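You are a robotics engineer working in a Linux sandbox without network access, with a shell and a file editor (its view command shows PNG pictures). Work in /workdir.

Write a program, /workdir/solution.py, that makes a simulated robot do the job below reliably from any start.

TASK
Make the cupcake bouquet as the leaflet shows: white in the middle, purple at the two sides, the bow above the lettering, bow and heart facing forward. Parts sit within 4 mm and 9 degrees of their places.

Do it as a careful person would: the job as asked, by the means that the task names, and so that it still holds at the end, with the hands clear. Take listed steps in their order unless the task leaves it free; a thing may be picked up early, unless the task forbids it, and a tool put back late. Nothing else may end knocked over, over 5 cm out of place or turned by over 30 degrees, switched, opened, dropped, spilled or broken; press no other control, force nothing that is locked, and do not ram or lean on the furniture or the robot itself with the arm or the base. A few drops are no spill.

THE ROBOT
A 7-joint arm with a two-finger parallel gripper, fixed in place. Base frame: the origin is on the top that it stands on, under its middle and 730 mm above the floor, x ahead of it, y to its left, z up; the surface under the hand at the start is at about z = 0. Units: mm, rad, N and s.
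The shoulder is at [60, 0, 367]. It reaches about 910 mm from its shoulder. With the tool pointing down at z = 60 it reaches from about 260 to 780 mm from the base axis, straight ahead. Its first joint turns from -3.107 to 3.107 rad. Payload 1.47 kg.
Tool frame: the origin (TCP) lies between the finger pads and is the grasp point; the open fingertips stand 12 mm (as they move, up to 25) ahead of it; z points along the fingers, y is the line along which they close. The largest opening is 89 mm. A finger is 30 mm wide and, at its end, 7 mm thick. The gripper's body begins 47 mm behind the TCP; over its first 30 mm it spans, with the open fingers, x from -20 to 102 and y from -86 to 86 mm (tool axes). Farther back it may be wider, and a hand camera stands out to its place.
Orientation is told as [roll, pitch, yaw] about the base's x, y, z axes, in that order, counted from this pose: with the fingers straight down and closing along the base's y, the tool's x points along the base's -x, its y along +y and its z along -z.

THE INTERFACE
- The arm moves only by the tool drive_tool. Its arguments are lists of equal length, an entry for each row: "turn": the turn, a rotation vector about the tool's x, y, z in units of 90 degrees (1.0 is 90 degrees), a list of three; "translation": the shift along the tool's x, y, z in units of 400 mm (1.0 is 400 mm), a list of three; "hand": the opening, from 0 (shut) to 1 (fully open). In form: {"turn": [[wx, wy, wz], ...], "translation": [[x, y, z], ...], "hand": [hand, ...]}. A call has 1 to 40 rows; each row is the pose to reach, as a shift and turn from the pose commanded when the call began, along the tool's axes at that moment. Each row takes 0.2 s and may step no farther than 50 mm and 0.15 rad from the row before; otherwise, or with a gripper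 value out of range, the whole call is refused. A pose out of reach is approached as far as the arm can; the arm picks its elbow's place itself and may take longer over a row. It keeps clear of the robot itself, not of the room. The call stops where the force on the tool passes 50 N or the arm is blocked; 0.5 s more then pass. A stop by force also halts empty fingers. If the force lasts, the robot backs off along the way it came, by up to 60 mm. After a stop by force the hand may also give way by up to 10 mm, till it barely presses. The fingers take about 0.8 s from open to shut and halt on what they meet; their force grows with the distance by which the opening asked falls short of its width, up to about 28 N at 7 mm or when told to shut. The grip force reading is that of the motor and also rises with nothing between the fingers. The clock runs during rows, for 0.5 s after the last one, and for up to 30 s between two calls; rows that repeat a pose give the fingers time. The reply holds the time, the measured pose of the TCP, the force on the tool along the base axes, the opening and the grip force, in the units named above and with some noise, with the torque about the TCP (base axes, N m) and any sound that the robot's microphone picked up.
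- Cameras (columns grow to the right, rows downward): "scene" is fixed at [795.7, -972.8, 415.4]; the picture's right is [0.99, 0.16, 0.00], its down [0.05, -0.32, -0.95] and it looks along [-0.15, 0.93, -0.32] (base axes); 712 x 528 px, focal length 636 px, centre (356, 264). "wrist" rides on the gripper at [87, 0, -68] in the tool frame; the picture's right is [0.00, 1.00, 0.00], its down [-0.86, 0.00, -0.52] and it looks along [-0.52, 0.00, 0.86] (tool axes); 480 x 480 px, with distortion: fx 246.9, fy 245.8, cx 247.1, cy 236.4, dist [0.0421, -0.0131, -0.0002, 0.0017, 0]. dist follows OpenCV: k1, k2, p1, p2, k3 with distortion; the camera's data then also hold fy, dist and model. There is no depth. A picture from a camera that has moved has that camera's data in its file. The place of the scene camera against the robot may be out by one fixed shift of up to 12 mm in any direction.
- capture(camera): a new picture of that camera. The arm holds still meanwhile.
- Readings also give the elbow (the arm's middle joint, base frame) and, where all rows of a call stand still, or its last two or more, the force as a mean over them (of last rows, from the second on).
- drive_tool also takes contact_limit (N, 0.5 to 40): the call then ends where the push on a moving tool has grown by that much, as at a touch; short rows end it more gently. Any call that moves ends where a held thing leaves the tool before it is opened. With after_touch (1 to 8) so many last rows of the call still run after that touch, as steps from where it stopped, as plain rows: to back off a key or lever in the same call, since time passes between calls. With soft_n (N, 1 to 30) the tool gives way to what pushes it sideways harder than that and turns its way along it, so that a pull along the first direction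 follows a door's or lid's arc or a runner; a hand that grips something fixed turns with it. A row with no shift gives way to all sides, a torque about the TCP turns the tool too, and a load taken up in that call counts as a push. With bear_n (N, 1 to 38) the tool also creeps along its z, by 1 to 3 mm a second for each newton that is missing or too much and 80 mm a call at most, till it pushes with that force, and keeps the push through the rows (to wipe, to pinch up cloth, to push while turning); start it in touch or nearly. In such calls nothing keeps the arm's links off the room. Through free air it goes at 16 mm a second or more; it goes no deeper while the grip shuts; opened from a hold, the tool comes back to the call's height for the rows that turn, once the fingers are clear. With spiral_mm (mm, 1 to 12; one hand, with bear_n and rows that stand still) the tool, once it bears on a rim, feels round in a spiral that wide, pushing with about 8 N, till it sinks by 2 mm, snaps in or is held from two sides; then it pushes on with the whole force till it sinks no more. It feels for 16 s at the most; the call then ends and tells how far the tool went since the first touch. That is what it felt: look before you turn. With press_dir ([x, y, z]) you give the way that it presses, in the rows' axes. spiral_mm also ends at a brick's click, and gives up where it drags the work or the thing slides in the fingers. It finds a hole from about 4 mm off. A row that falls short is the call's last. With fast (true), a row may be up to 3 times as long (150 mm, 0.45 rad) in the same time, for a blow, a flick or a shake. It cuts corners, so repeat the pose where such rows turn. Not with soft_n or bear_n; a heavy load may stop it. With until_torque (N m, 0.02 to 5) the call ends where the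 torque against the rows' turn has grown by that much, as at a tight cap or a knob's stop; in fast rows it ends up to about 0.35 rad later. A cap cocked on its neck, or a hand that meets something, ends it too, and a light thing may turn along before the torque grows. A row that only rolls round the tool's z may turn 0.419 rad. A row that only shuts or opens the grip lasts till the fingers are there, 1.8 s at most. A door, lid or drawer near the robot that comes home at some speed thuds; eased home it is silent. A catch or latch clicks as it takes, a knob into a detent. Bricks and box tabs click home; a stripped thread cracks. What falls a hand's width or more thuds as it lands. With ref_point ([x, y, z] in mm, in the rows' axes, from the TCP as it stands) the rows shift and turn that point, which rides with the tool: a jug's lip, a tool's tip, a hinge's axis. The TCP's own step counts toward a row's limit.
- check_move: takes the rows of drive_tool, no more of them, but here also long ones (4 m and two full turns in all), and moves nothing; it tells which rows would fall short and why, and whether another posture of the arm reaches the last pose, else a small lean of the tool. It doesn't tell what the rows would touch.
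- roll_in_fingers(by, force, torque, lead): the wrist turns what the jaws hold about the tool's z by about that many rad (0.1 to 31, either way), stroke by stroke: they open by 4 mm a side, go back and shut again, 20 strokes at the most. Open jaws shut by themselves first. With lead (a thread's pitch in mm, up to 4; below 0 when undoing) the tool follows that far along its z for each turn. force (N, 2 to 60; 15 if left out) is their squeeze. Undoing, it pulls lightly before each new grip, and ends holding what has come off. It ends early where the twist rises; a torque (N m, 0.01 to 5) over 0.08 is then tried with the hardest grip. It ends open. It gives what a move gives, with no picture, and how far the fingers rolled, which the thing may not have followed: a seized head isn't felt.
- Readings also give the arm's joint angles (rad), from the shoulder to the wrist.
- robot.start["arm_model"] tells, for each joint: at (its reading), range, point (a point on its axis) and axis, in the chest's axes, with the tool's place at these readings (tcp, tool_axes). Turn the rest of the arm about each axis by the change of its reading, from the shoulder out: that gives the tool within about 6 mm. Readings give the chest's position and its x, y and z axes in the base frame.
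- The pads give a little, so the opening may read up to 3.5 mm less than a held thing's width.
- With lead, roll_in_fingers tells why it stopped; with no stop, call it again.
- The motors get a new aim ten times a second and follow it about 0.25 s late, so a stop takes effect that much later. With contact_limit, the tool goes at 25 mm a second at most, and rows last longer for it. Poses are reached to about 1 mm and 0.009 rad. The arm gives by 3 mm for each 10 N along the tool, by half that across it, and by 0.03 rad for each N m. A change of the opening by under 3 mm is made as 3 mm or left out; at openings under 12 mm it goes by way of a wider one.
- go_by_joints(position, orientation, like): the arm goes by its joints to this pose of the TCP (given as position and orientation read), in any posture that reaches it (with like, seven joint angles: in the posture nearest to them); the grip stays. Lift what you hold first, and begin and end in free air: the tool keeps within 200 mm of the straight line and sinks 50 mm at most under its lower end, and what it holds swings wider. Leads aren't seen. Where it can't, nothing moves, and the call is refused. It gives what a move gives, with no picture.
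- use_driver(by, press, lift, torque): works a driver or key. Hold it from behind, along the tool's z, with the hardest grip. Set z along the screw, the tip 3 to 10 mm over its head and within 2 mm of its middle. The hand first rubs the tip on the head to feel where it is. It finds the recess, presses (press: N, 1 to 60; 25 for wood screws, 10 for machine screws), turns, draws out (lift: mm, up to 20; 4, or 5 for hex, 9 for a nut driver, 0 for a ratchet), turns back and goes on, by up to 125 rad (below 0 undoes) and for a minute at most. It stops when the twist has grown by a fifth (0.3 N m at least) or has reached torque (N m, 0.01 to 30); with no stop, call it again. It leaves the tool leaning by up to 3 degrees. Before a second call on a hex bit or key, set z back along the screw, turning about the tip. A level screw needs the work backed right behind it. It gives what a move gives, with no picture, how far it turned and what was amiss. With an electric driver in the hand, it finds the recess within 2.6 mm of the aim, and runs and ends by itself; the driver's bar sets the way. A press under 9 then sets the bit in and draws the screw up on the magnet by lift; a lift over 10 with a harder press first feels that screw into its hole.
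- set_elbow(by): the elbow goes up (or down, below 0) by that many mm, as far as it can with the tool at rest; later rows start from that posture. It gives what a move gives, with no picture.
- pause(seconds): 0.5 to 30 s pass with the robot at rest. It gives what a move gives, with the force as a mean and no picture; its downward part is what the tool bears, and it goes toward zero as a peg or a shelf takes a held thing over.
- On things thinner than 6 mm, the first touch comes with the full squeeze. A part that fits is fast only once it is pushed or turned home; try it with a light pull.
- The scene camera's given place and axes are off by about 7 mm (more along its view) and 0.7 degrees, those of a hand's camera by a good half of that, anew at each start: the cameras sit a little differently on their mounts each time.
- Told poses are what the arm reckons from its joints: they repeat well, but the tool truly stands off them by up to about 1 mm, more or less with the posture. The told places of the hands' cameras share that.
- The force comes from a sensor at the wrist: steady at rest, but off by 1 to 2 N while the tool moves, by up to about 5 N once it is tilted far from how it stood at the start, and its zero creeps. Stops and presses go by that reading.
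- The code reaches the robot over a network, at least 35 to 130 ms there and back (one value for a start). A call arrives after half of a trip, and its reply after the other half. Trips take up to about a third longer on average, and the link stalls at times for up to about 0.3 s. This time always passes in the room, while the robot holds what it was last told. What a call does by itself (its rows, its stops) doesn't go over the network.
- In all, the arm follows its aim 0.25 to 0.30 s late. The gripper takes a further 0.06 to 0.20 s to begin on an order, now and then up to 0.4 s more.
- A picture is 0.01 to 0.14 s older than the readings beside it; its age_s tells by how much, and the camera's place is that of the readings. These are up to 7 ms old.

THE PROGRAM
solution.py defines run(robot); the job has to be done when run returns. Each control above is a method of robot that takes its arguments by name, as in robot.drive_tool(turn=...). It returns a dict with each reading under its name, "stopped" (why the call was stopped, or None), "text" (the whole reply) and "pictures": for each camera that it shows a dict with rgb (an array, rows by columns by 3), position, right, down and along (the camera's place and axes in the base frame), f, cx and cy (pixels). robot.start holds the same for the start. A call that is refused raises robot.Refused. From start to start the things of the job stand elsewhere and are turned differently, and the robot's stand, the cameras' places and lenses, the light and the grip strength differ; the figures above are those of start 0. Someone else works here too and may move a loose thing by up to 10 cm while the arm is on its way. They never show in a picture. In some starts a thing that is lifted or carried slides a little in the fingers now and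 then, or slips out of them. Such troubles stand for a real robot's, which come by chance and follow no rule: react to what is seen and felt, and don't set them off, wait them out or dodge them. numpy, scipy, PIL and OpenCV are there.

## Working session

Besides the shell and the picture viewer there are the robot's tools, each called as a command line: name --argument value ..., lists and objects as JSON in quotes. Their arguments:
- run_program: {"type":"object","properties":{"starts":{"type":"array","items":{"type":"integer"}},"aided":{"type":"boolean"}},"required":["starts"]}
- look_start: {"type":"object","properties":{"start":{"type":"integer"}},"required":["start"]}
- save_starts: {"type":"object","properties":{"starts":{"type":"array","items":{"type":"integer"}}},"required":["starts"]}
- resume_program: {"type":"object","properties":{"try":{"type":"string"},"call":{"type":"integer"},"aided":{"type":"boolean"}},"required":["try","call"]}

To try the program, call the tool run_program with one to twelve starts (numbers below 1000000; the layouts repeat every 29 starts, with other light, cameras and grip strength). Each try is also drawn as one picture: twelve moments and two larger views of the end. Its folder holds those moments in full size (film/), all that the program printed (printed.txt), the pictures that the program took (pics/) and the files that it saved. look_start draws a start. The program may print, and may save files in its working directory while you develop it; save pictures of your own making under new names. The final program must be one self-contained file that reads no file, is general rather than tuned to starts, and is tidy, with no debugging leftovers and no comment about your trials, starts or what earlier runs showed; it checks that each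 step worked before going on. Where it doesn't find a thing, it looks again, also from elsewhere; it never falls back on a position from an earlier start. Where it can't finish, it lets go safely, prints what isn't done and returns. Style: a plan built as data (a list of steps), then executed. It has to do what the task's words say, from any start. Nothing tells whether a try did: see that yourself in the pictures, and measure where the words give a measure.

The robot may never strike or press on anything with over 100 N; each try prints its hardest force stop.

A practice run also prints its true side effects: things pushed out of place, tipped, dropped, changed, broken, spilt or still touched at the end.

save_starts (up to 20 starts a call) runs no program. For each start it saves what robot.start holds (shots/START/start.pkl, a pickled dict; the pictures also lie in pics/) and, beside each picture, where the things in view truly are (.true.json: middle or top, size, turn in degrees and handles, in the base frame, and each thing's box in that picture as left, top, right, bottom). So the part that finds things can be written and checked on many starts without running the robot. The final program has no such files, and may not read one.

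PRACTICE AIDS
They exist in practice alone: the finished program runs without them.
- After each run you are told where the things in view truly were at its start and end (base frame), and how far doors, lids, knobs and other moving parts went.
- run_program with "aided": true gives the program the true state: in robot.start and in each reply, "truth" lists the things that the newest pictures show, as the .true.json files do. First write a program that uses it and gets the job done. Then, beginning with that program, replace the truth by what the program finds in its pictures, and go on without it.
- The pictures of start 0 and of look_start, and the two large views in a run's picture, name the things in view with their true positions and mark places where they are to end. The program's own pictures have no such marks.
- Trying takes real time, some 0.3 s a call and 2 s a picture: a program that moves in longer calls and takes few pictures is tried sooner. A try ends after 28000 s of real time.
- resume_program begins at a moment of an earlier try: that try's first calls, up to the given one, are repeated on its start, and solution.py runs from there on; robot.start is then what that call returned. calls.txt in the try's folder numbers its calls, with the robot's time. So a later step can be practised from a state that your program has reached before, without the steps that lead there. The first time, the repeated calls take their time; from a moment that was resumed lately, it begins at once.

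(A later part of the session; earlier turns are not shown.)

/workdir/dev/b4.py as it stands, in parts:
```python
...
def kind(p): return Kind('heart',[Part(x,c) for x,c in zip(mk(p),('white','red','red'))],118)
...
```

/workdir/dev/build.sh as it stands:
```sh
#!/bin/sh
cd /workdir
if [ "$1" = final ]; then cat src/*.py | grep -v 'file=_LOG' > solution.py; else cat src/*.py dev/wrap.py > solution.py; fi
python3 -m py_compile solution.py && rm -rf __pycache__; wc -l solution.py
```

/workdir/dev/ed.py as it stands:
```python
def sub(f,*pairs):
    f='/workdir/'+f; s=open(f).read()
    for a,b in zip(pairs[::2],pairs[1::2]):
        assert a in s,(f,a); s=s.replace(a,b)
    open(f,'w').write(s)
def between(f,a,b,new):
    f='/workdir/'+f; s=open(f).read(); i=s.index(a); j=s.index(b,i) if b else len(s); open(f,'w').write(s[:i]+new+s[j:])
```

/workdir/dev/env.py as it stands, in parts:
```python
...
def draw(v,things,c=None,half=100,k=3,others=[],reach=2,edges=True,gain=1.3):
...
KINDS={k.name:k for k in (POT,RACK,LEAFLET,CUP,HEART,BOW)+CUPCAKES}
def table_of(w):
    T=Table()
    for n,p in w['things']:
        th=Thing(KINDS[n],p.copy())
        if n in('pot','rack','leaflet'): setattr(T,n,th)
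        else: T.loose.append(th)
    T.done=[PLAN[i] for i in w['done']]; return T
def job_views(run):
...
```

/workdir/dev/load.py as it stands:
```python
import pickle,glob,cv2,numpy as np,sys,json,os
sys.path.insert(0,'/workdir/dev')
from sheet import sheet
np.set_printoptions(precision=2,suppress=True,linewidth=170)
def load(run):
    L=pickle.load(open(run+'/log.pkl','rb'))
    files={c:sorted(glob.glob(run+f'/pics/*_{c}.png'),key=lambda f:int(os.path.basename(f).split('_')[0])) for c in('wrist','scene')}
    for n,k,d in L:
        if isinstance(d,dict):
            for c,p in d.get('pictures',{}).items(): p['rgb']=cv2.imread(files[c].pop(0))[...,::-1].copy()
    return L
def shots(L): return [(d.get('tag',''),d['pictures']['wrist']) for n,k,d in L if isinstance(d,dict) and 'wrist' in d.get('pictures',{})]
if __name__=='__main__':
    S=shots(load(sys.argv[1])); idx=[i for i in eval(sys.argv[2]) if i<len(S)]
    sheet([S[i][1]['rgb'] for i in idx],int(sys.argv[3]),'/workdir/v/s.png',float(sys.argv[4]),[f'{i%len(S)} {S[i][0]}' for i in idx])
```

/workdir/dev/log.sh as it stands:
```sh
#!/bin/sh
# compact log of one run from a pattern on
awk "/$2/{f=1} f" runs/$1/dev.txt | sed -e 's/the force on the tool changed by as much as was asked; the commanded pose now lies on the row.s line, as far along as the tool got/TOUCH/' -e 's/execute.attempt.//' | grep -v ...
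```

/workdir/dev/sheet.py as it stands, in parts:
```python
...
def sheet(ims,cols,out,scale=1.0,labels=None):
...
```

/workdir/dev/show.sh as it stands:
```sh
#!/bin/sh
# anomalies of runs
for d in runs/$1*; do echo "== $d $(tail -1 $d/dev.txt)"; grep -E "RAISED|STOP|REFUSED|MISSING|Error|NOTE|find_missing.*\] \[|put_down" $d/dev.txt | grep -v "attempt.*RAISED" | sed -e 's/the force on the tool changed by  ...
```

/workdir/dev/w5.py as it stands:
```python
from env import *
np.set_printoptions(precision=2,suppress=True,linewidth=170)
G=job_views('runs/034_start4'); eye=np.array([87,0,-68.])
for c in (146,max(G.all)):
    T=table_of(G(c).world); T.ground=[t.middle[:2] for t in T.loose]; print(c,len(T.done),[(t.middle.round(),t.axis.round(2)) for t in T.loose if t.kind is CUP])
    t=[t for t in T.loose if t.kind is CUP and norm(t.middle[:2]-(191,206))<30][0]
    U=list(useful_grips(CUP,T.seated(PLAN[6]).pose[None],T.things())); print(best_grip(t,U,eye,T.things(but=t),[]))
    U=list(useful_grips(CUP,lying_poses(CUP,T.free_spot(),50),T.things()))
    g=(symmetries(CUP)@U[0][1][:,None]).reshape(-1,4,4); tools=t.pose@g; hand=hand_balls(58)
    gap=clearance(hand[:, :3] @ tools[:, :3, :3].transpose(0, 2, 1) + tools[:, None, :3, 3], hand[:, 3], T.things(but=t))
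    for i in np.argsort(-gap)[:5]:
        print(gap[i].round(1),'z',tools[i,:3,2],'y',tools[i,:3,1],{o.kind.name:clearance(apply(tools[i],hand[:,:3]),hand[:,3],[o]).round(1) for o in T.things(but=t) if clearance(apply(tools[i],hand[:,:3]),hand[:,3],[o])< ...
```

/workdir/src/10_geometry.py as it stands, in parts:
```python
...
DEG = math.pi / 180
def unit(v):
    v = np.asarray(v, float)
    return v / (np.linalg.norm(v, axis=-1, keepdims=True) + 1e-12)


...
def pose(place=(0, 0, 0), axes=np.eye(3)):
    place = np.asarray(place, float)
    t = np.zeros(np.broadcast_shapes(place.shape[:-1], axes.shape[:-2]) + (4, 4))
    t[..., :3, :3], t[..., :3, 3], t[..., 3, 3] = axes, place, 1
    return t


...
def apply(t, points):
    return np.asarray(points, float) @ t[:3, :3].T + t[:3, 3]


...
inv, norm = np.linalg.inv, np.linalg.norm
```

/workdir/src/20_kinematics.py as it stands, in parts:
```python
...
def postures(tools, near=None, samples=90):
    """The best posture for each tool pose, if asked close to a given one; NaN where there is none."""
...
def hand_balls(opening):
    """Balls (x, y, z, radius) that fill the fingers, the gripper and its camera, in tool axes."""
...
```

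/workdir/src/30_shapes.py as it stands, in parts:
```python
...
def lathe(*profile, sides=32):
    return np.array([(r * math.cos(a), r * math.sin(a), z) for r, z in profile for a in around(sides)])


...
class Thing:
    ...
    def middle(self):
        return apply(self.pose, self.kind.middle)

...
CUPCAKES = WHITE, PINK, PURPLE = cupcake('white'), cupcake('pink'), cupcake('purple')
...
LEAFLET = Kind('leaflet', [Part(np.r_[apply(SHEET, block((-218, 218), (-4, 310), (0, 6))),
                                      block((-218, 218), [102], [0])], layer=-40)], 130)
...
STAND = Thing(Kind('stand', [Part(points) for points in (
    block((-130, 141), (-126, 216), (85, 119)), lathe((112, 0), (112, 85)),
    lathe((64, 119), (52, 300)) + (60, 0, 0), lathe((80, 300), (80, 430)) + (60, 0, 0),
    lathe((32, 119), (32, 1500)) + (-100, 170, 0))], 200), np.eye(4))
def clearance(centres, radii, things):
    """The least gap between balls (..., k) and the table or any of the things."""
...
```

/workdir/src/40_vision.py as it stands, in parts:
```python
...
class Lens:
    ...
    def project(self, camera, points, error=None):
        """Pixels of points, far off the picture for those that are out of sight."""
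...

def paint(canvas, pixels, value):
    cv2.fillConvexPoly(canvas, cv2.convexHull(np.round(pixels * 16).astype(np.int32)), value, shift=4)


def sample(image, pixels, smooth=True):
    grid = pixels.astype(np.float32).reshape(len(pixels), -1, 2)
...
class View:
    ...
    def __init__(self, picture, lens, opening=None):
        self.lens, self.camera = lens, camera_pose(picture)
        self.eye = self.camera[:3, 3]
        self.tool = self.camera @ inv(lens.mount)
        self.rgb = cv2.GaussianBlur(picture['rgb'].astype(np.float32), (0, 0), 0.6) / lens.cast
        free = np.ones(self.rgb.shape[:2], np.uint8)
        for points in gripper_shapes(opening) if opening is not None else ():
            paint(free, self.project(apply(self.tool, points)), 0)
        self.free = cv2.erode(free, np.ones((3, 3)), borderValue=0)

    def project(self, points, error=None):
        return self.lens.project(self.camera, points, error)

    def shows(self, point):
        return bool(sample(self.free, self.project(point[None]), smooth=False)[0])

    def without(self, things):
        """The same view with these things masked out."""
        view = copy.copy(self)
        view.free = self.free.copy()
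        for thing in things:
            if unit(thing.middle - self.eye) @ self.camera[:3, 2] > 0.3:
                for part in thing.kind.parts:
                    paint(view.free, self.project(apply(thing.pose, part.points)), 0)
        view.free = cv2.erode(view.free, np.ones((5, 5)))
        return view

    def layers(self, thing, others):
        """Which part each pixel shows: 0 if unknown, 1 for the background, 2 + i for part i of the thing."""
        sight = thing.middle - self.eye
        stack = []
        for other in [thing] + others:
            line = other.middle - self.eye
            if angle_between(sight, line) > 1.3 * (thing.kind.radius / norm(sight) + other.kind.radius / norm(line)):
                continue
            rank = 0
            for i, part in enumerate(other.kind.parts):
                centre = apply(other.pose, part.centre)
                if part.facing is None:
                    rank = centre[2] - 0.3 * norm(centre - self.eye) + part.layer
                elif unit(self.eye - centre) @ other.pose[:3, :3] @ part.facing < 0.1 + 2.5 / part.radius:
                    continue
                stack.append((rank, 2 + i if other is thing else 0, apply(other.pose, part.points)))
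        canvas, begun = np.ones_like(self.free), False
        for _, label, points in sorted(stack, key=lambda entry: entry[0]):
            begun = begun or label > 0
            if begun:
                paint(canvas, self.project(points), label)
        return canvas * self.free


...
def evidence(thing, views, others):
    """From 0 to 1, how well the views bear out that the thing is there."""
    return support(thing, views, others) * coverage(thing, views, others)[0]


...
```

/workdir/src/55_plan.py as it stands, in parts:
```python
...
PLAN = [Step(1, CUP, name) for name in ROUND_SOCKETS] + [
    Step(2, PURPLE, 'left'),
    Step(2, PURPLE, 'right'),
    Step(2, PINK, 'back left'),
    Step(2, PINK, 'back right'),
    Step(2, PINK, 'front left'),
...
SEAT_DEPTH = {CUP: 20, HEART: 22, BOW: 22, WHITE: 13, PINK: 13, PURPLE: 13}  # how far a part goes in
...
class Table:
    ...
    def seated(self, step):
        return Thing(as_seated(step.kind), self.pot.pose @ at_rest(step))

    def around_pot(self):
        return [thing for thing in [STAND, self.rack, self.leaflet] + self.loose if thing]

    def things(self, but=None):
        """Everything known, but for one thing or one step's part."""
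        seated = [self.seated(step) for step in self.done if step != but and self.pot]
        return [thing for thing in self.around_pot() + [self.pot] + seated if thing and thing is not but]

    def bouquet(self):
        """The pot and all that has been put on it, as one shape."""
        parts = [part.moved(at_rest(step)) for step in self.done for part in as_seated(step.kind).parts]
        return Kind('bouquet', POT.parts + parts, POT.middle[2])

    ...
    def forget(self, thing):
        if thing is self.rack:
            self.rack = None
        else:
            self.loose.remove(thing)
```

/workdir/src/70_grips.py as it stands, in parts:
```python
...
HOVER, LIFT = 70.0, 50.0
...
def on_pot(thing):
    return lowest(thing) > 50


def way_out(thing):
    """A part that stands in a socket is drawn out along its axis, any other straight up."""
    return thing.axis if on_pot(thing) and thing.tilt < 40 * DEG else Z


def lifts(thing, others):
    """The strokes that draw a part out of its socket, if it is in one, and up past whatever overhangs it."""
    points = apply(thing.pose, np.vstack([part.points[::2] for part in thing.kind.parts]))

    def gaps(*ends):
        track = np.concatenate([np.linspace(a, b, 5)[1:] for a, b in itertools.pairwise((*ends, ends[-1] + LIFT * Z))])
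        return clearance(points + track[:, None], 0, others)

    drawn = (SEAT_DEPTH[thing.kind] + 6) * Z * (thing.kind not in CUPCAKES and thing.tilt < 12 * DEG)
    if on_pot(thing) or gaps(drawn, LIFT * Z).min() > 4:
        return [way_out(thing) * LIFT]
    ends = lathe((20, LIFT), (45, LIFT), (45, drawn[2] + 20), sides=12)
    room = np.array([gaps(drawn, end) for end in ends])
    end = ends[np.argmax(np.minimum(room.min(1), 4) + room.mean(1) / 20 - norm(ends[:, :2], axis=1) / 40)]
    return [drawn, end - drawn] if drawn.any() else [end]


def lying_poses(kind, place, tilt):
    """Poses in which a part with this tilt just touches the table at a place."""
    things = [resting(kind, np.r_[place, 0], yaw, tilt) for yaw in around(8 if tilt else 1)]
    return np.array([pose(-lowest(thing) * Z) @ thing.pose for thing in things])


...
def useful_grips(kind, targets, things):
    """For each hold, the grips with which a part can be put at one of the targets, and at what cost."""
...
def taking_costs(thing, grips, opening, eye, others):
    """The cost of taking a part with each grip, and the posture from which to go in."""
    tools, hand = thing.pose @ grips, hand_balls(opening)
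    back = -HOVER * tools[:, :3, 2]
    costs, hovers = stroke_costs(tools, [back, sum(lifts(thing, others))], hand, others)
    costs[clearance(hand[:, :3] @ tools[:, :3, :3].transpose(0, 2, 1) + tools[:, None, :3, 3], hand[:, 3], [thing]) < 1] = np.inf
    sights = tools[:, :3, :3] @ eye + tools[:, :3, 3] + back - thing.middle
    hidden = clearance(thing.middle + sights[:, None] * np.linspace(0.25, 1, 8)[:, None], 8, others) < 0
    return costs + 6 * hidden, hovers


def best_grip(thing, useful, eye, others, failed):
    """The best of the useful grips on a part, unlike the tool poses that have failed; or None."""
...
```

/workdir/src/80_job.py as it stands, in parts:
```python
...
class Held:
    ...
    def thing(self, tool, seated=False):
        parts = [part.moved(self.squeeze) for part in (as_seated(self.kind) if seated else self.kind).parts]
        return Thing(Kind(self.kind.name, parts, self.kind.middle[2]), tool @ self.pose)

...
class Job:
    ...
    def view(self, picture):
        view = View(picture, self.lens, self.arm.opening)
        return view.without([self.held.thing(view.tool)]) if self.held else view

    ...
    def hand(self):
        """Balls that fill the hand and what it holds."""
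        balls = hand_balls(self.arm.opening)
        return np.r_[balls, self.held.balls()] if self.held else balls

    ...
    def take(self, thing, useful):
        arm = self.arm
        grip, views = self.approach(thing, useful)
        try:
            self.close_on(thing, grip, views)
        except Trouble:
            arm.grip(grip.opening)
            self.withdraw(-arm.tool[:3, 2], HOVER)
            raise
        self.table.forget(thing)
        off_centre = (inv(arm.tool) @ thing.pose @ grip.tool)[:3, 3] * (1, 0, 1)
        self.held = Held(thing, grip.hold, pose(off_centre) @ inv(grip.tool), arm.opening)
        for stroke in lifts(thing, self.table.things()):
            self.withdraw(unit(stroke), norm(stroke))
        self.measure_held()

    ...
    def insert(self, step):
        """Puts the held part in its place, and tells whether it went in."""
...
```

```bash
cd /workdir && python3 - <<'E'
import sys; sys.path.insert(0,'dev')
from ed import *
f='src/70_grips.py'
between(f,'def lifts(','def lying_poses(','''def freeing(thing):
    """The stroke that takes a part out of its socket, or just off the table."""
    socketed = on_pot(thing) or thing.kind not in CUPCAKES and thing.tilt < 12 * DEG
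    return way_out(thing) * (SEAT_DEPTH[thing.kind] + 6 if socketed else 8)


def lifts(thing, tool, hand, others):
    """The strokes that free a gripped part and take it up, past whatever overhangs it or the hand."""
    points = np.vstack([part.points[::2] for part in thing.kind.parts])
    centres, radii = np.r_[apply(thing.pose, points), apply(tool, hand[:, :3])], np.r_[0 * points[:, 0], hand[:, 3]]
    first, straight = freeing(thing), way_out(thing) * LIFT
    ends = np.r_[[straight, -HOVER * tool[:3, 2]], lathe((20, LIFT), (45, LIFT), (45, first[2] + 20), sides=12)]
    tracks = np.r_[np.linspace(first, ends, 6)[1:], [ends + 25 * Z, ends + 50 * Z]]
    gaps = np.minimum(clearance(centres + tracks[:, :, None], radii, others), 5)
    merit = gaps[:5].min(0) + gaps.mean(0) / 2 - norm(ends - straight, axis=1) / 20
    best = np.argmax(merit - 100 * np.isnan(postures(pose(ends) @ tool)[:, 0]))
    return [first, ends[best] - first] if best else [straight]


''')
sub(f,"[back, sum(lifts(thing, others))]","[back, freeing(thing)]")
sub('src/80_job.py',"lifts(thing, self.table.things()):\n","lifts(thing, arm.tool, hand_balls(arm.opening), self.table.things()):\n            print('   lift NOTE', stroke, file=_LOG) if stroke[:2].any() else 0\n")
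E
cat > dev/w3.py <<'E'
from env import *
W=pickle.load(open('v/worlds.pkl','rb')); eye=np.array([87,0,-68.])
for s in sorted(W):
    T=table_of(W[s])
    for step in PLAN:
        U=list(useful_grips(step.kind,T.seated(step).pose[None],T.things()))
        G=[p for t in T.loose if t.kind is step.kind and (p:=(best_grip(t,U,eye,T.things(but=t),[]),t))[0]]
        if G:
            g,t=min(G,key=lambda p:(norm((p[1].middle-T.pot.middle)[:2])>160,p[0].cost)); T.forget(t)
            l=lifts(t,t.pose@g.tool,hand_balls(g.hold.width),T.things())
            if len(l)>1: print(s,t.kind.name,t.middle.round(),round(g.cost),np.round(l).tolist())
        else: print(s,'no',step.kind.name)
        T.done.append(step)
E
time python3 dev/w3.py; python3 dev/w5.py | grep -c Grip; dev/build.sh
```

```text
0 stem cup [156. 225.  35.] 5 [[0.0, 0.0, 26.0], [17.0, 10.0, 24.0]]
0 no pink cupcake
2 stem cup [ 724. -224.   23.] 5 [[0.0, 0.0, 8.0], [17.0, 10.0, 42.0]]
18 no stem cup
18 no bow
28 pink cupcake [168.  13.  32.] 16 [[0.0, 0.0, 8.0], [20.0, 0.0, 42.0]]
2
1863 solution.py
real	2m41.392s
user	2m32.506s
sys	0m8.842s
```

```bash
cd /workdir && python3 - <<'E'
import sys; sys.path.insert(0,'dev')
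from ed import *
sub('src/70_grips.py',"radii, others), 5)","radii, others), 9)")
from env import *
W=pickle.load(open('v/worlds.pkl','rb')); T=table_of(W[18]); print([(t.kind.name,t.middle.round().tolist(),round(t.tilt/DEG)) for t in T.things() if t.kind not in CUPCAKES])
E
dev/build.sh
```

```text
[('stand', [0.0, 0.0, 200.0], 0), ('rack', [664.0, -272.0, 8.0], 0), ('leaflet', [-49.0, -671.0, 130.0], 0), ('stem cup', [502.0, -411.0, 28.0], 0), ('stem cup', [560.0, -314.0, 36.0], 14), ('stem cup', [665.0, -310.0, 38.0], 1), ('stem cup', [521.0, -244.0, 38.0], 2), ('stem cup', [591.0, -240.0, 38.0], 1), ('stem cup', [797.0, -231.0, 36.0], 2), ('heart', [809.0, -302.0, 128.0], 1), ('pot', [354.0, -439.0, 81.0], 0)]
1863 solution.py
```

run_program --starts '[18,28,4,10,12,14]' --aided true

```text
start 18: the program ran to its end; ended at 615 s after 442 calls; force stops 0; side effects: none; picture: runs/035_start18/film.png
truly, at the start (base frame, mm): bouquet pot middle [351.0, -438.0, 59.0], turned -83.0 degrees; green stem cup middle [797.0, -230.0, 27.0], turned 172.0 degrees; green stem cup middle [722.0, -264.0, 23.0], turned 92.0 degrees; green stem cup middle [665.0, -309.0, 29.0], turned -177.0 degrees; green stem cup middle [591.0, -239.0, 29.0], turned -177.0 degrees; green stem cup middle [521.0, -243.0, 29.0], turned -177.0 degrees; green stem cup middle [501.0, -410.0, 19.0], turned -78.0 degrees; green stem cup middle [562.0, -313.0, 27.0], turned 172.0 degrees; white rose cupcake middle [116.0, -212.0, 28.0], turned 80.0 degrees; purple rose cupcake middle [23.0, -325.0, 26.0], turned 96.0 degrees; pink rose cupcake middle [185.0, -224.0, 28.0], turned 174.0 degrees; pink rose cupcake middle [-22.0, -189.0, 28.0], turned -139.0 degrees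; purple rose cupcake middle [173.0, -297.0, 28.0], turned -92.0 degrees; pink rose cupcake middle [47.0, -201.0, 28.0], turned -45.0 degrees; pink rose cupcake middle [136.0, -411.0, 24.0], turned -147.0 degrees; pink bow pick middle [734.0, -305.0, 55.0], turned -177.0 degrees
truly, at the end (base frame, mm): bouquet pot middle [351.0, -438.0, 59.0], turned -83.0 degrees; green stem cup middle [301.0, -478.0, 99.0], turned 0.0 degrees; green stem cup middle [354.0, -439.0, 117.0], turned -4.0 degrees; green stem cup middle [415.0, -464.0, 99.0], turned -153.0 degrees; green stem cup middle [346.0, -372.0, 99.0], turned 113.0 degrees; green stem cup middle [407.0, -398.0, 99.0], turned 153.0 degrees; green stem cup middle [363.0, -504.0, 99.0], turned 19.0 degrees; green stem cup middle [293.0, -412.0, 99.0], turned 68.0 degrees; white rose cupcake middle [354.0, -439.0, 145.0], turned 100.0 degrees; purple rose cupcake middle [364.0, -517.0, 124.0], turned 6.0 degrees; pink rose cupcake middle [428.0, -469.0, 124.0], turned -54.0 degrees; pink rose cupcake middle [280.0, -408.0, 124.0], turned -93.0 degrees; purple rose cupcake middle [344.0, -359.0, 124.0], turned -67.0 degrees; pink rose cupcake middle [290.0, -486.0, 124.0], turned -38.0 degrees; pink rose cupcake middle [419.0, -390.0, 124.0], turned -68.0 degrees; pink bow pick middle [258.0, -450.0, 112.0], turned -83.0 degrees

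start 28: the program ran to its end; ended at 624 s after 490 calls; force stops 0; side effects: none; picture: runs/035_start28/film.png
truly, at the start (base frame, mm): bouquet pot middle [440.0, 197.0, 59.0], turned -1.0 degrees; green stem cup middle [321.0, 643.0, 27.0], turned 22.0 degrees; green stem cup middle [116.0, 371.0, 19.0], turned 173.0 degrees; green stem cup middle [390.0, 530.0, 29.0], turned -82.0 degrees; green stem cup middle [326.0, 451.0, 29.0], turned -82.0 degrees; green stem cup middle [201.0, 214.0, 19.0], turned -147.0 degrees; green stem cup middle [409.0, 392.0, 29.0], turned -82.0 degrees; green stem cup middle [400.0, 461.0, 29.0], turned -82.0 degrees; white rose cupcake middle [181.0, -57.0, 28.0], turned -169.0 degrees; purple rose cupcake middle [499.0, -147.0, 24.0], turned 149.0 degrees; pink rose cupcake middle [168.0, 12.0, 28.0], turned -75.0 degrees; pink rose cupcake middle [208.0, -194.0, 28.0], turned -28.0 degrees; purple rose cupcake middle [441.0, 43.0, 24.0], turned -48.0 degrees; pink rose cupcake middle [194.0, -125.0, 28.0], turned 66.0 degrees; pink rose cupcake middle [266.0, -86.0, 28.0], turned 178.0 degrees; pink bow pick middle [381.0, 600.0, 55.0], turned -82.0 degrees
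truly, at the end (base frame, mm): bouquet pot middle [441.0, 197.0, 59.0], turned -1.0 degrees; green stem cup middle [473.0, 142.0, 99.0], turned -146.0 degrees; green stem cup middle [406.0, 143.0, 99.0], turned 102.0 degrees; green stem cup middle [475.0, 257.0, 99.0], turned 175.0 degrees; green stem cup middle [374.0, 202.0, 99.0], turned -95.0 degrees; green stem cup middle [441.0, 200.0, 117.0], turned -148.0 degrees; green stem cup middle [507.0, 199.0, 99.0], turned -140.0 degrees; green stem cup middle [409.0, 258.0, 99.0], turned -96.0 degrees; white rose cupcake middle [441.0, 201.0, 145.0], turned -125.0 degrees; purple rose cupcake middle [520.0, 199.0, 124.0], turned 164.0 degrees; pink rose cupcake middle [480.0, 131.0, 124.0], turned 4.0 degrees; pink rose cupcake middle [482.0, 268.0, 124.0], turned 51.0 degrees; purple rose cupcake middle [361.0, 203.0, 124.0], turned 36.0 degrees; pink rose cupcake middle [399.0, 132.0, 124.0], turned 94.0 degrees; pink rose cupcake middle [402.0, 271.0, 124.0], turned -140.0 degrees; pink bow pick middle [438.0, 103.0, 112.0], turned 179.0 degrees

start 4: the program ran to its end; ended at 662 s after 473 calls; force stops 0; side effects: none; picture: runs/035_start4/film.png
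truly, at the start (base frame, mm): bouquet pot middle [317.0, 241.0, 59.0], turned -79.0 degrees; green stem cup middle [158.0, 710.0, 27.0], turned 109.0 degrees; green stem cup middle [109.0, 639.0, 20.0], turned -135.0 degrees; green stem cup middle [196.0, 551.0, 29.0], turned -105.0 degrees; green stem cup middle [91.0, 546.0, 27.0], turned -34.0 degrees; green stem cup middle [160.0, 274.0, 19.0], turned 88.0 degrees; green stem cup middle [349.0, 466.0, 19.0], turned -129.0 degrees; white rose cupcake middle [190.0, -7.0, 28.0], turned -177.0 degrees; purple rose cupcake middle [267.0, -73.0, 28.0], turned -130.0 degrees; pink rose cupcake middle [251.0, -165.0, 28.0], turned -91.0 degrees; purple rose cupcake middle [261.0, 66.0, 28.0], turned 11.0 degrees; pink rose cupcake middle [193.0, -77.0, 28.0], turned 58.0 degrees; pink rose cupcake middle [264.0, -4.0, 28.0], turned 105.0 degrees; pink bow pick middle [214.0, 619.0, 55.0], turned -105.0 degrees; red heart pick middle [234.0, 691.0, 76.0], turned -105.0 degrees; leaflet middle [534.0, -119.0, 133.0], turned -74.0 degrees
truly, at the end (base frame, mm): bouquet pot middle [317.0, 241.0, 59.0], turned -79.0 degrees; green stem cup middle [308.0, 306.0, 99.0], turned 92.0 degrees; green stem cup middle [270.0, 198.0, 99.0], turned -110.0 degrees; green stem cup middle [371.0, 284.0, 99.0], turned -99.0 degrees; green stem cup middle [321.0, 241.0, 117.0], turned -89.0 degrees; green stem cup middle [258.0, 263.0, 99.0], turned 99.0 degrees; green stem cup middle [333.0, 176.0, 99.0], turned 155.0 degrees; green stem cup middle [383.0, 219.0, 99.0], turned -135.0 degrees; white rose cupcake middle [321.0, 241.0, 145.0], turned -125.0 degrees; purple rose cupcake middle [306.0, 320.0, 124.0], turned -47.0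 degrees; pink rose cupcake middle [396.0, 215.0, 124.0], turned 105.0 degrees; pink rose cupcake middle [381.0, 294.0, 124.0], turned -56.0 degrees; purple rose cupcake middle [335.0, 163.0, 124.0], turned 7.0 degrees; pink rose cupcake middle [260.0, 189.0, 124.0], turned 145.0 degrees; pink rose cupcake middle [245.0, 268.0, 124.0], turned 170.0 degrees; pink bow pick middle [392.0, 728.0, 6.0], turned -93.0 degrees
Stopped because the pot is not where it was. Not done: bow (front).

start 10: the program ran to its end; ended at 617 s after 442 calls; force stops 0; side effects: none; picture: runs/035_start10/film.png
truly, at the start (base frame, mm): bouquet pot middle [466.0, -189.0, 59.0], turned 176.0 degrees; green stem cup middle [701.0, -86.0, 19.0], turned 19.0 degrees; green stem cup middle [740.0, -181.0, 29.0], turned -180.0 degrees; green stem cup middle [740.0, -255.0, 29.0], turned -180.0 degrees; green stem cup middle [670.0, -181.0, 29.0], turned -180.0 degrees; green stem cup middle [600.0, -181.0, 29.0], turned -180.0 degrees; green stem cup middle [600.0, -255.0, 29.0], turned -180.0 degrees; green stem cup middle [559.0, -353.0, 19.0], turned 117.0 degrees; white rose cupcake middle [194.0, -248.0, 28.0], turned 63.0 degrees; purple rose cupcake middle [98.0, -283.0, 28.0], turned 110.0 degrees; pink rose cupcake middle [376.0, -43.0, 24.0], turned 7.0 degrees; pink rose cupcake middle [69.0, -185.0, 28.0], turned -156.0 degrees; purple rose cupcake middle [222.0, -346.0, 28.0], turned -109.0 degrees; pink rose cupcake middle [131.0, -217.0, 28.0], turned -62.0 degrees; pink rose cupcake middle [160.0, -314.0, 28.0], turned -15.0 degrees; pink bow pick middle [810.0, -255.0, 55.0], turned -180.0 degrees
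truly, at the end (base frame, mm): bouquet pot middle [466.0, -189.0, 59.0], turned 176.0 degrees; green stem cup middle [532.0, -197.0, 99.0], turned 50.0 degrees; green stem cup middle [437.0, -133.0, 99.0], turned 52.0 degrees; green stem cup middle [466.0, -192.0, 117.0], turned -153.0 degrees; green stem cup middle [503.0, -137.0, 99.0], turned 146.0 degrees; green stem cup middle [429.0, -248.0, 99.0], turned 131.0 degrees; green stem cup middle [400.0, -188.0, 99.0], turned -153.0 degrees; green stem cup middle [495.0, -252.0, 99.0], turned 111.0 degrees; white rose cupcake middle [467.0, -192.0, 145.0], turned 86.0 degrees; purple rose cupcake middle [386.0, -187.0, 124.0], turned 73.0 degrees; pink rose cupcake middle [422.0, -259.0, 124.0], turned -15.0 degrees; pink rose cupcake middle [431.0, -121.0, 124.0], turned -102.0 degrees; purple rose cupcake middle [545.0, -198.0, 124.0], turned -97.0 degrees; pink rose cupcake middle [511.0, -126.0, 124.0], turned -48.0 degrees; pink rose cupcake middle [500.0, -265.0, 124.0], turned 86.0 degrees; pink bow pick middle [473.0, -96.0, 112.0], turned -4.0 degrees

start 12: the program ran to its end; ended at 543 s after 416 calls; force stops 0; side effects: none; picture: runs/035_start12/film.png
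truly, at the start (base frame, mm): bouquet pot middle [470.0, -49.0, 59.0], turned 53.0 degrees; green stem cup middle [553.0, 379.0, 19.0], turned -124.0 degrees; green stem cup middle [477.0, 203.0, 19.0], turned -93.0 degrees; green stem cup middle [668.0, 166.0, 29.0], turned -135.0 degrees; green stem cup middle [566.0, 169.0, 29.0], turned -135.0 degrees; green stem cup middle [517.0, 119.0, 29.0], turned -135.0 degrees; green stem cup middle [643.0, -23.0, 19.0], turned 29.0 degrees; green stem cup middle [619.0, 117.0, 29.0], turned -135.0 degrees; white rose cupcake middle [223.0, -130.0, 28.0], turned 145.0 degrees; purple rose cupcake middle [258.0, -375.0, 24.0], turned 50.0 degrees; pink rose cupcake middle [262.0, -72.0, 28.0], turned -121.0 degrees; pink rose cupcake middle [152.0, -310.0, 26.0], turned -112.0 degrees; purple rose cupcake middle [301.0, -144.0, 28.0], turned 74.0 degrees; pink rose cupcake middle [183.0, -187.0, 28.0], turned 20.0 degrees; pink rose cupcake middle [406.0, -228.0, 24.0], turned -124.0 degrees; pink bow pick middle [718.0, 216.0, 55.0], turned -135.0 degrees
truly, at the end (base frame, mm): bouquet pot middle [470.0, -49.0, 59.0], turned 53.0 degrees; green stem cup middle [428.0, -100.0, 99.0], turned 127.0 degrees; green stem cup middle [402.0, -39.0, 99.0], turned -100.0 degrees; green stem cup middle [494.0, -108.0, 99.0], turned 148.0 degrees; green stem cup middle [467.0, -47.0, 117.0], turned -87.0 degrees; green stem cup middle [442.0, 14.0, 99.0], turned -157.0 degrees; green stem cup middle [508.0, 6.0, 99.0], turned 53.0 degrees; green stem cup middle [534.0, -55.0, 99.0], turned -176.0 degrees; white rose cupcake middle [469.0, -48.0, 145.0], turned 172.0 degrees; purple rose cupcake middle [516.0, 17.0, 124.0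], turned 162.0 degrees; pink rose cupcake middle [547.0, -57.0, 124.0], turned -111.0 degrees; pink rose cupcake middle [388.0, -36.0, 124.0], turned 5.0 degrees; purple rose cupcake middle [420.0, -111.0, 124.0], turned 73.0 degrees; pink rose cupcake middle [500.0, -121.0, 124.0], turned 132.0 degrees; pink rose cupcake middle [437.0, 27.0, 124.0], turned 3.0 degrees; pink bow pick middle [545.0, -106.0, 112.0], turned -127.0 degrees

start 14: the program ran to its end; ended at 659 s after 469 calls; force stops 0; side effects: none; picture: runs/035_start14/film.png
truly, at the start (base frame, mm): bouquet pot middle [405.0, -31.0, 59.0], turned -135.0 degrees; green stem cup middle [595.0, 361.0, 19.0], turned 149.0 degrees; green stem cup middle [678.0, 137.0, 29.0], turned -112.0 degrees; green stem cup middle [747.0, 110.0, 29.0], turned -112.0 degrees; green stem cup middle [652.0, 73.0, 29.0], turned -112.0 degrees; green stem cup middle [626.0, 8.0, 29.0], turned -112.0 degrees; green stem cup middle [662.0, -53.0, 15.0], turned -1.0 degrees; green stem cup middle [721.0, 45.0, 29.0], turned -112.0 degrees; white rose cupcake middle [209.0, -167.0, 28.0], turned 131.0 degrees; purple rose cupcake middle [273.0, -365.0, 24.0], turned 43.0 degrees; pink rose cupcake middle [261.0, -120.0, 28.0], turned -135.0 degrees; pink rose cupcake middle [104.0, -259.0, 28.0], turned -88.0 degrees; purple rose cupcake middle [493.0, -139.0, 24.0], turned -149.0 degrees; pink rose cupcake middle [156.0, -213.0, 28.0], turned 6.0 degrees; pink rose cupcake middle [287.0, -203.0, 28.0], turned 145.0 degrees; pink bow pick middle [773.0, 175.0, 55.0], turned -112.0 degrees
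truly, at the end (base frame, mm): bouquet pot middle [405.0, -31.0, 59.0], turned -135.0 degrees; green stem cup middle [360.0, -81.0, 99.0], turned 45.0 degrees; green stem cup middle [471.0, -50.0, 99.0], turned -95.0 degrees; green stem cup middle [407.0, -33.0, 117.0], turned -16.0 degrees; green stem cup middle [453.0, 14.0, 99.0], turned -44.0 degrees; green stem cup middle [425.0, -97.0, 99.0], turned 170.0 degrees; green stem cup middle [343.0, -17.0, 99.0], turned 64.0 degrees; green stem cup middle [389.0, 31.0, 99.0], turned -168.0 degrees; white rose cupcake middle [407.0, -34.0, 145.0], turned 103.0 degrees; purple rose cupcake middle [351.0, -90.0, 124.0], turned 139.0 degrees; pink rose cupcake middle [330.0, -13.0, 124.0], turned -25.0 degrees; pink rose cupcake middle [429.0, -111.0, 124.0], turned 5.0 degrees; purple rose cupcake middle [463.0, 24.0, 124.0], turned -86.0 degrees; pink rose cupcake middle [386.0, 44.0, 124.0], turned 61.0 degrees; pink rose cupcake middle [484.0, -53.0, 124.0], turned 127.0 degrees; pink bow pick middle [773.0, 176.0, 55.0], turned -112.0 degrees
Stopped because the pot is not where it was. Not done: bow (front).
```

```bash
cd /workdir; sed -i 's/grep -v "attempt.\*RAISED"/grep -v "attempt.*RAISED\\|resists\\|insert.*RAISED\\|take.*RAISED"/' dev/show.sh; dev/show.sh 035 150 28
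```

```text
== runs/035_start10 real 926 cpu 60 calls 443 pics 142
c83 p31 sight [<stem cup [ 525.9 -353.8   27.7] t21.8> [V V]] RAISED Lost('the stem cup is not where it was')
c83 p31 approach [<stem cup [ 525.9 -353.8   27.7] t21.8> [[[50 0 28.20 [6] [52 42]] A A]]] RAISED Lost('the stem cup is not where it was')
   seat purple cupcake left 1 score 0.35 tilt 6.9 6.9 [ 0.89 -0.91  2.42] NOTE
269 STOP fetch/take/close_on/grip stopped in row 1: the held thing left the tool; the commanded pose is now the measured one None [-0.6, -0.1, 0.6]
   held 0.44 44.3 1.4 [2.87 0.3  2.7 ] [-0.01  1.1   0.01] NOTE
== runs/035_start12 real 775 cpu 52 calls 417 pics 131
205 STOP fetch/take/withdraw/slide stopped in row 1: the held thing left the tool; the commanded pose is now the measured one None [0.5, -0.1, -0.8]
273 STOP fetch/take/close_on/grip stopped in row 1: the held thing left the tool; the commanded pose is now the measured one None [0.3, 0.3, -0.5]
344 STOP fetch/take/close_on/grip stopped in row 1: the held thing left the tool; the commanded pose is now the measured one None [-0.1, 0.1, -0.8]
== runs/035_start14 real 995 cpu 62 calls 470 pics 150
   held 0.29 48.4 16.6 [0.19 0.09 0.2 ] [-0.07  0.67  0.08] NOTE
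   held 0.28 44.0 2.3 [-0.08  0.15 -0.08] [-0.02 -0.78  0.01] NOTE
c411 p128 locate_seat [bow@front [V]] RAISED Lost('the pot is not where it was')
c421 p132 locate_seat [bow@front [V]] RAISED Lost('the pot is not where it was')
c431 p136 locate_seat [bow@front [V]] RAISED Lost('the pot is not where it was')
c441 p140 locate_seat [bow@front [V]] RAISED Lost('the pot is not where it was')
c451 p144 locate_seat [bow@front [V]] RAISED Lost('the pot is not where it was')
c461 p148 locate_seat [bow@front [V]] RAISED Lost('the pot is not where it was')
466 STOP finish/put_down/let_down/slide stopped in row 19: TOUCH None [0.3, 0.6, 0.1]
c468 p149 put_down [] -> None (0.1s)
Stopped because the pot is not where it was. Not done: bow (front).
== runs/035_start18 real 843 cpu 59 calls 443 pics 135
163 REFUSED insert/hover_over/go_to_work/go/travel/<genexpr>/swing it found no way there; nothing moved [ 273. -496.  247.] [-1.21  0.85  0.01  1.02  
   lift NOTE [-20.   0.  42.]
   held 0.33 48.8 21.8 [ 0.2  -0.03  0.2 ] [ 0.08  0.1  -0.08] NOTE
   held 0.33 43.2 1.8 [ 0.09 -0.41  0.09] [ 0.07 -0.5  -0.02] NOTE
   held 0.32 43.6 1.7 [0.63 0.09 0.65] [-0.03  1.49 -0.  ] NOTE
421 REFUSED insert/hover_over/go_to_work/go/travel/<genexpr>/swing it found no way there; nothing moved [ 298. -413.  488.] [-1.5  -0.2   0.19  1.93  
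== runs/035_start28 real 924 cpu 58 calls 491 pics 147
142 STOP insert/lower_into/slide stopped in row 14: TOUCH None [-0.9, -1.1, -0.1]
206 STOP fetch/take/close_on/grip stopped in row 1: the held thing left the tool; the commanded pose is now the measured one None [0.7, -0.6, -0.7]
   lift NOTE [20.  0. 42.]
c372 p111 put_down [] -> None (0.5s)
   held 0.54 44.4 1.7 [-2.55 -0.07 -0.22] [ 0.1  -3.11 -0.05] NOTE
392 STOP insert/lower_into/slide stopped in row 9: TOUCH None [0.7, -1.1, -0.8]
c396 p118 locate_seat [white cupcake@middle [V V]] RAISED Lost('the pot is not where it was')
c409 p122 put_down [] -> None (0.4s)
== runs/035_start4 real 980 cpu 53 calls 474 pics 150
175 STOP insert/lower_into/slide stopped in row 14: TOUCH None [0.9, -0.5, 1.5]
   held 0.27 48.3 16.7 [ 0.16 -0.02  0.16] [ 0.04  0.19 -0.04] NOTE
   held 0.35 44.5 2.0 [ 0.58 -0.    0.6 ] [-0.    0.09  0.  ] NOTE
   held 0.30 44.5 2.1 [ 0.47 -0.05  0.49] [ 0.01  0.11 -0.  ] NOTE
   lift NOTE [17.32 10.   42.  ]
c416 p128 locate_seat [bow@front [V]] RAISED Lost('the pot is not where it was')
c426 p132 locate_seat [bow@front [V]] RAISED Lost('the pot is not where it was')
c436 p136 locate_seat [bow@front [V]] RAISED Lost('the pot is not where it was')
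c446 p140 locate_seat [bow@front [V]] RAISED Lost('the pot is not where it was')
c456 p144 locate_seat [bow@front [V]] RAISED Lost('the pot is not where it was')
c466 p148 locate_seat [bow@front [V]] RAISED Lost('the pot is not where it was')
470 STOP finish/put_down/let_down/slide stopped in row 18: TOUCH None [1.2, 0.3, 0.5]
c472 p149 put_down [] -> None (0.1s)
Stopped because the pot is not where it was. Not done: bow (front).
```

```bash
cd /workdir && cat > dev/h7.py <<'E'
from env import *
# overlays from several runs: h7.py "[('run',call),...]" half k
ims=[]; names=[]; C={}
for run,i in eval(sys.argv[1]):
    G=C.setdefault(run,None) or job_views('runs/'+run); C[run]=G
    v=G(i); T=table_of(v.world); th=[t for t in T.things() if t is not STAND and t.kind is not LEAFLET and unit(t.middle-v.eye)@v.camera[:3,2]>.6]
    if v.world['held']: th.append(Thing(KINDS[v.world['held'][0]],v.tool@v.world['held'][1]))
    ims.append(draw(v,th,c=apply(v.tool,(0,0,40)),half=int(sys.argv[2]),k=float(sys.argv[3]),edges=False,gain=1.1)); names.append(f'{run} {i}')
sheet(ims,3,'v/s.png',1,names)
E
python3 dev/h7.py "[('035_start14',411),('035_start4',416),('035_start28',396)]" 240 0.9; grep -B1 "locate_seat.*RAISED" runs/035_start{14,4,28}/dev.txt | grep "   pot" | cut -c1-120; grep -h "   pot" runs/03[45]*/dev.txt | awk '{print $2}' | sort -n | head -40 | tr '\n' ' '
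```

```text
runs/035_start14/dev.txt-   pot 0.0 [ 0.  0.  0.  0. -0. -0.]
runs/035_start14/dev.txt-   pot 0.0 [ 0. -0.  0.  0. -0. -0.]
runs/035_start14/dev.txt-   pot 0.0 [ 0. -0. -0.  0.  0.  0.]
runs/035_start14/dev.txt-   pot 0.0 [ 0.  0.  0.  0.  0. -0.]
runs/035_start14/dev.txt-   pot 0.0 [-0.  0.  0.  0.  0.  0.]
runs/035_start14/dev.txt-   pot 0.0 [-0.  0.  0.  0.  0. -0.]
runs/035_start4/dev.txt-   pot 0.0 [ 0.  0. -0. -0. -0. -0.]
runs/035_start4/dev.txt-   pot 0.0 [ 0.  0.  0. -0. -0.  0.]
runs/035_start4/dev.txt-   pot 0.0 [ 0.  0.  0. -0.  0. -0.]
runs/035_start4/dev.txt-   pot 0.0 [-0. -0.  0.  0. -0.  0.]
runs/035_start4/dev.txt-   pot 0.0 [ 0.  0.  0.  0. -0. -0.]
runs/035_start4/dev.txt-   pot 0.0 [ 0.  0.  0. -0. -0.  0.]
runs/035_start28/dev.txt-   pot 0.3 [ 0.  0.  0.  0. -0.  0.]
0.0 0.0 0.0 0.0 0.0 0.0 0.0 0.0 0.0 0.0 0.0 0.0 0.13 0.25 0.29 0.3 0.3 0.31 0.32 0.32 0.33 0.33 0.34 0.34 0.35 0.36 0.36 0.36 0.36 0.37 0.37 0.37 0.37 0.38 0.38 0.38 0.38 0.38 0.39 0.39 
```

View /workdir/v/s.png

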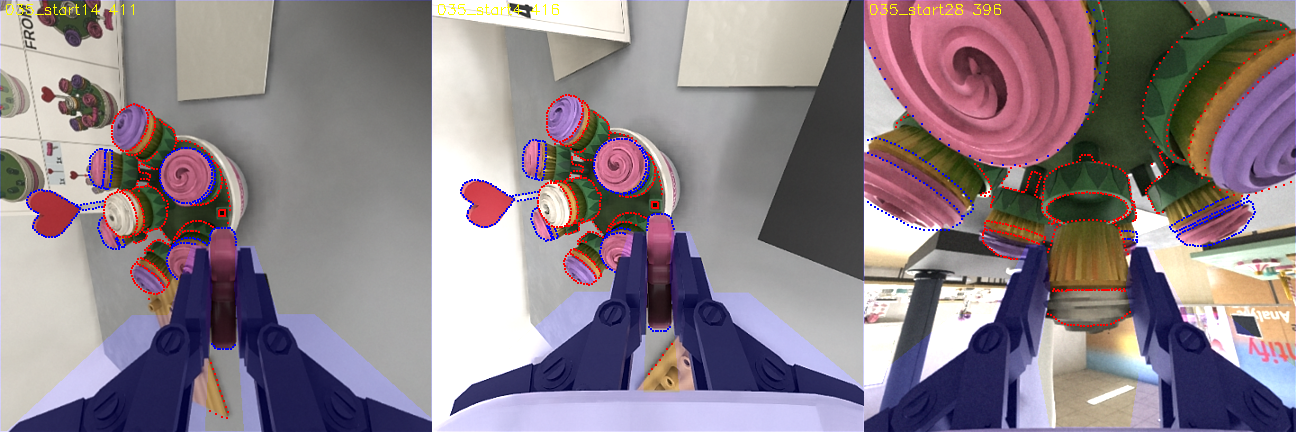

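```bash
cd /workdir && python3 - <<'E'
import sys; sys.path.insert(0,'dev')
from ed import *
f='src/40_vision.py'
sub(f,'''def paint(canvas, pixels, value):
    cv2.fillConvexPoly(canvas, cv2.convexHull(np.round(pixels * 16).astype(np.int32)), value, shift=4)


''','',
'''    def shows(self, point):''','''    def paint(self, canvas, points, value):
        """Paints as much of a convex piece as lies before the camera."""
        depth = (points - self.eye) @ self.camera[:3, 2] - 5
        front, back = depth > 0, depth <= 0
        share = depth[front, None] / (depth[front, None] - depth[back])
        cuts = points[front, None] + (points[back] - points[front, None]) * share[..., None]
        if front.any():
            pixels = self.project(np.r_[points[front], cuts.reshape(-1, 3)])
            cv2.fillConvexPoly(canvas, cv2.convexHull(np.round(pixels * 16).astype(np.int32)), value, shift=4)

    def shows(self, point):''',
"paint(free, self.project(apply(self.tool, points)), 0)","self.paint(free, apply(self.tool, points), 0)",
'''            if unit(thing.middle - self.eye) @ self.camera[:3, 2] > 0.3:
                for part in thing.kind.parts:
                    paint(view.free, self.project(apply(thing.pose, part.points)), 0)
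''','''            for part in thing.kind.parts:
                self.paint(view.free, apply(thing.pose, part.points), 0)
''',"paint(canvas, self.project(points), label)","self.paint(canvas, points, label)")
from env import *
for run,i in [('035_start14',411),('035_start4',416),('035_start28',396)]:
    v=job_views('runs/'+run)(i); T=table_of(v.world); print(evidence(Thing(T.bouquet(),T.pot.pose),[v],T.around_pot()),evidence(Thing(T.bouquet(),T.pot.pose),[v],[]),evidence(T.pot,[v],T.things(but=T.pot)))
E
grep -n "paint(" src/*.py | grep -v "self.paint\|def paint"; dev/log.sh 035_start28 "c35[0-9] " 36 140 | grep -v "check_seat\|attempt"
```

```text
0.3893405666326243 0.3893405666326243 0.5345241659168872
0.3891905492406477 0.3891905492406477 0.5195146894743052
0.27458688818576577 0.27458688818576577 0.1375141111917858
   grip cost 11.9 w 48 open 64 lean 30 [-0.63  0.08  0.14  2.76  0.02  0.88  0.03]
c353 p107 sight [<white cupcake [179.2 -54.8  29.8] t0.0> [V]] -> 0.66 (0.1s)
   grip cost 12.7 w 48 open 64 lean 30 [-0.11  0.   -0.24  2.83 -0.05  0.83 -0.03]
c356 p108 sight [<white cupcake [179.9 -55.6  30.4] t0.0> [V V]] -> 0.67 (0.2s)
c359 p109 sight [<white cupcake [180.2 -55.8  30.9] t0.0> [V V V]] -> 0.61 (0.2s)
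   held 0.47 44.4 1.7 [-0.76  0.68 -0.78] [0.01 1.43 0.01] 
   held 0.47 44.4 2.4 [-0.24  0.09 -0.26] [ 0.09 -0.9  -0.05] 
c372 p111 put_down [] -> None (0.5s)
c372 p111 insert [white cupcake@middle] RAISED Trouble('the white cupcake needs another grip')
   grip cost 13.4 w 48 open 64 lean 30 [-0.75 -0.05  0.67  2.88 -0.19  0.81 -0.17]
c375 p112 sight [<white cupcake [178.3 -55.4  29.2] t0.0> [V]] -> 0.60 (0.1s)
c378 p113 sight [<white cupcake [177.4 -55.8  27.9] t0.1> [V V]] -> 0.51 (0.6s)
   held 0.54 44.4 1.7 [-2.55 -0.07 -0.22] [ 0.1  -3.11 -0.05] NOTE
   held 0.61 44.4 2.0 [ 0. -0. -0.] [ 0.13 -0.23 -0.06] 
   pot 0.4 [ 0.  0.  0.  0. -0.  0.]
   held 0.59 44.4 2.5 [0.08 0.14 0.08] [ 0.1  -0.04 -0.04] 
   pot 0.36 [-0.47 -0.07 -0.09  0.01 -0.01 -0.01]
392 STOP insert/lower_into/slide stopped in row 9: TOUCH None [0.7, -1.1, -0.8]
   held 0.47 44.0 1.5 [-0.73 -0.13 -0.77] [ 0.13  9.95 -0.07] 
   held 0.65 44.0 1.7 [0.03 0.07 0.04] [ 0.06 -0.04 -0.04] 
   pot 0.3 [ 0.  0.  0.  0. -0.  0.]
c396 p118 locate_seat [white cupcake@middle [V V]] RAISED Lost('the pot is not where it was')
c397 p118 insert [white cupcake@middle] RAISED Lost('the pot is not where it was')
c403 p121 inspect_pot [] -> [V V V] (0.5s)
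   held 0.57 44.4 2.8 [0.16 0.04 0.17] [ 0.01  0.13 -0.  ] 
c409 p122 put_down [] -> None (0.4s)
c409 p122 insert [white cupcake@middle] RAISED Trouble('the white cupcake needs another grip')
   grip cost 12.9 w 48 open 64 lean 30 [-1.03  0.01  0.54  2.83  0.02  0.82  0.03]
c413 p123 sight [<white cupcake [182.9 -56.7  30.2] t0.1> [V]] -> 0.64 (0.1s)
c416 p124 sight [<white cupcake [183.4 -56.7  30.9] t0.1> [V V]] -> 0.58 (0.5s)
   held 0.58 44.0 1.8 [-0.1  -0.08 -0.1 ] [ 0.03 -4.48 -0.02] 
   held 0.65 44.0 2.0 [-0.34 -0.13 -0.35] [ 0.07 -1.51 -0.03] 
```

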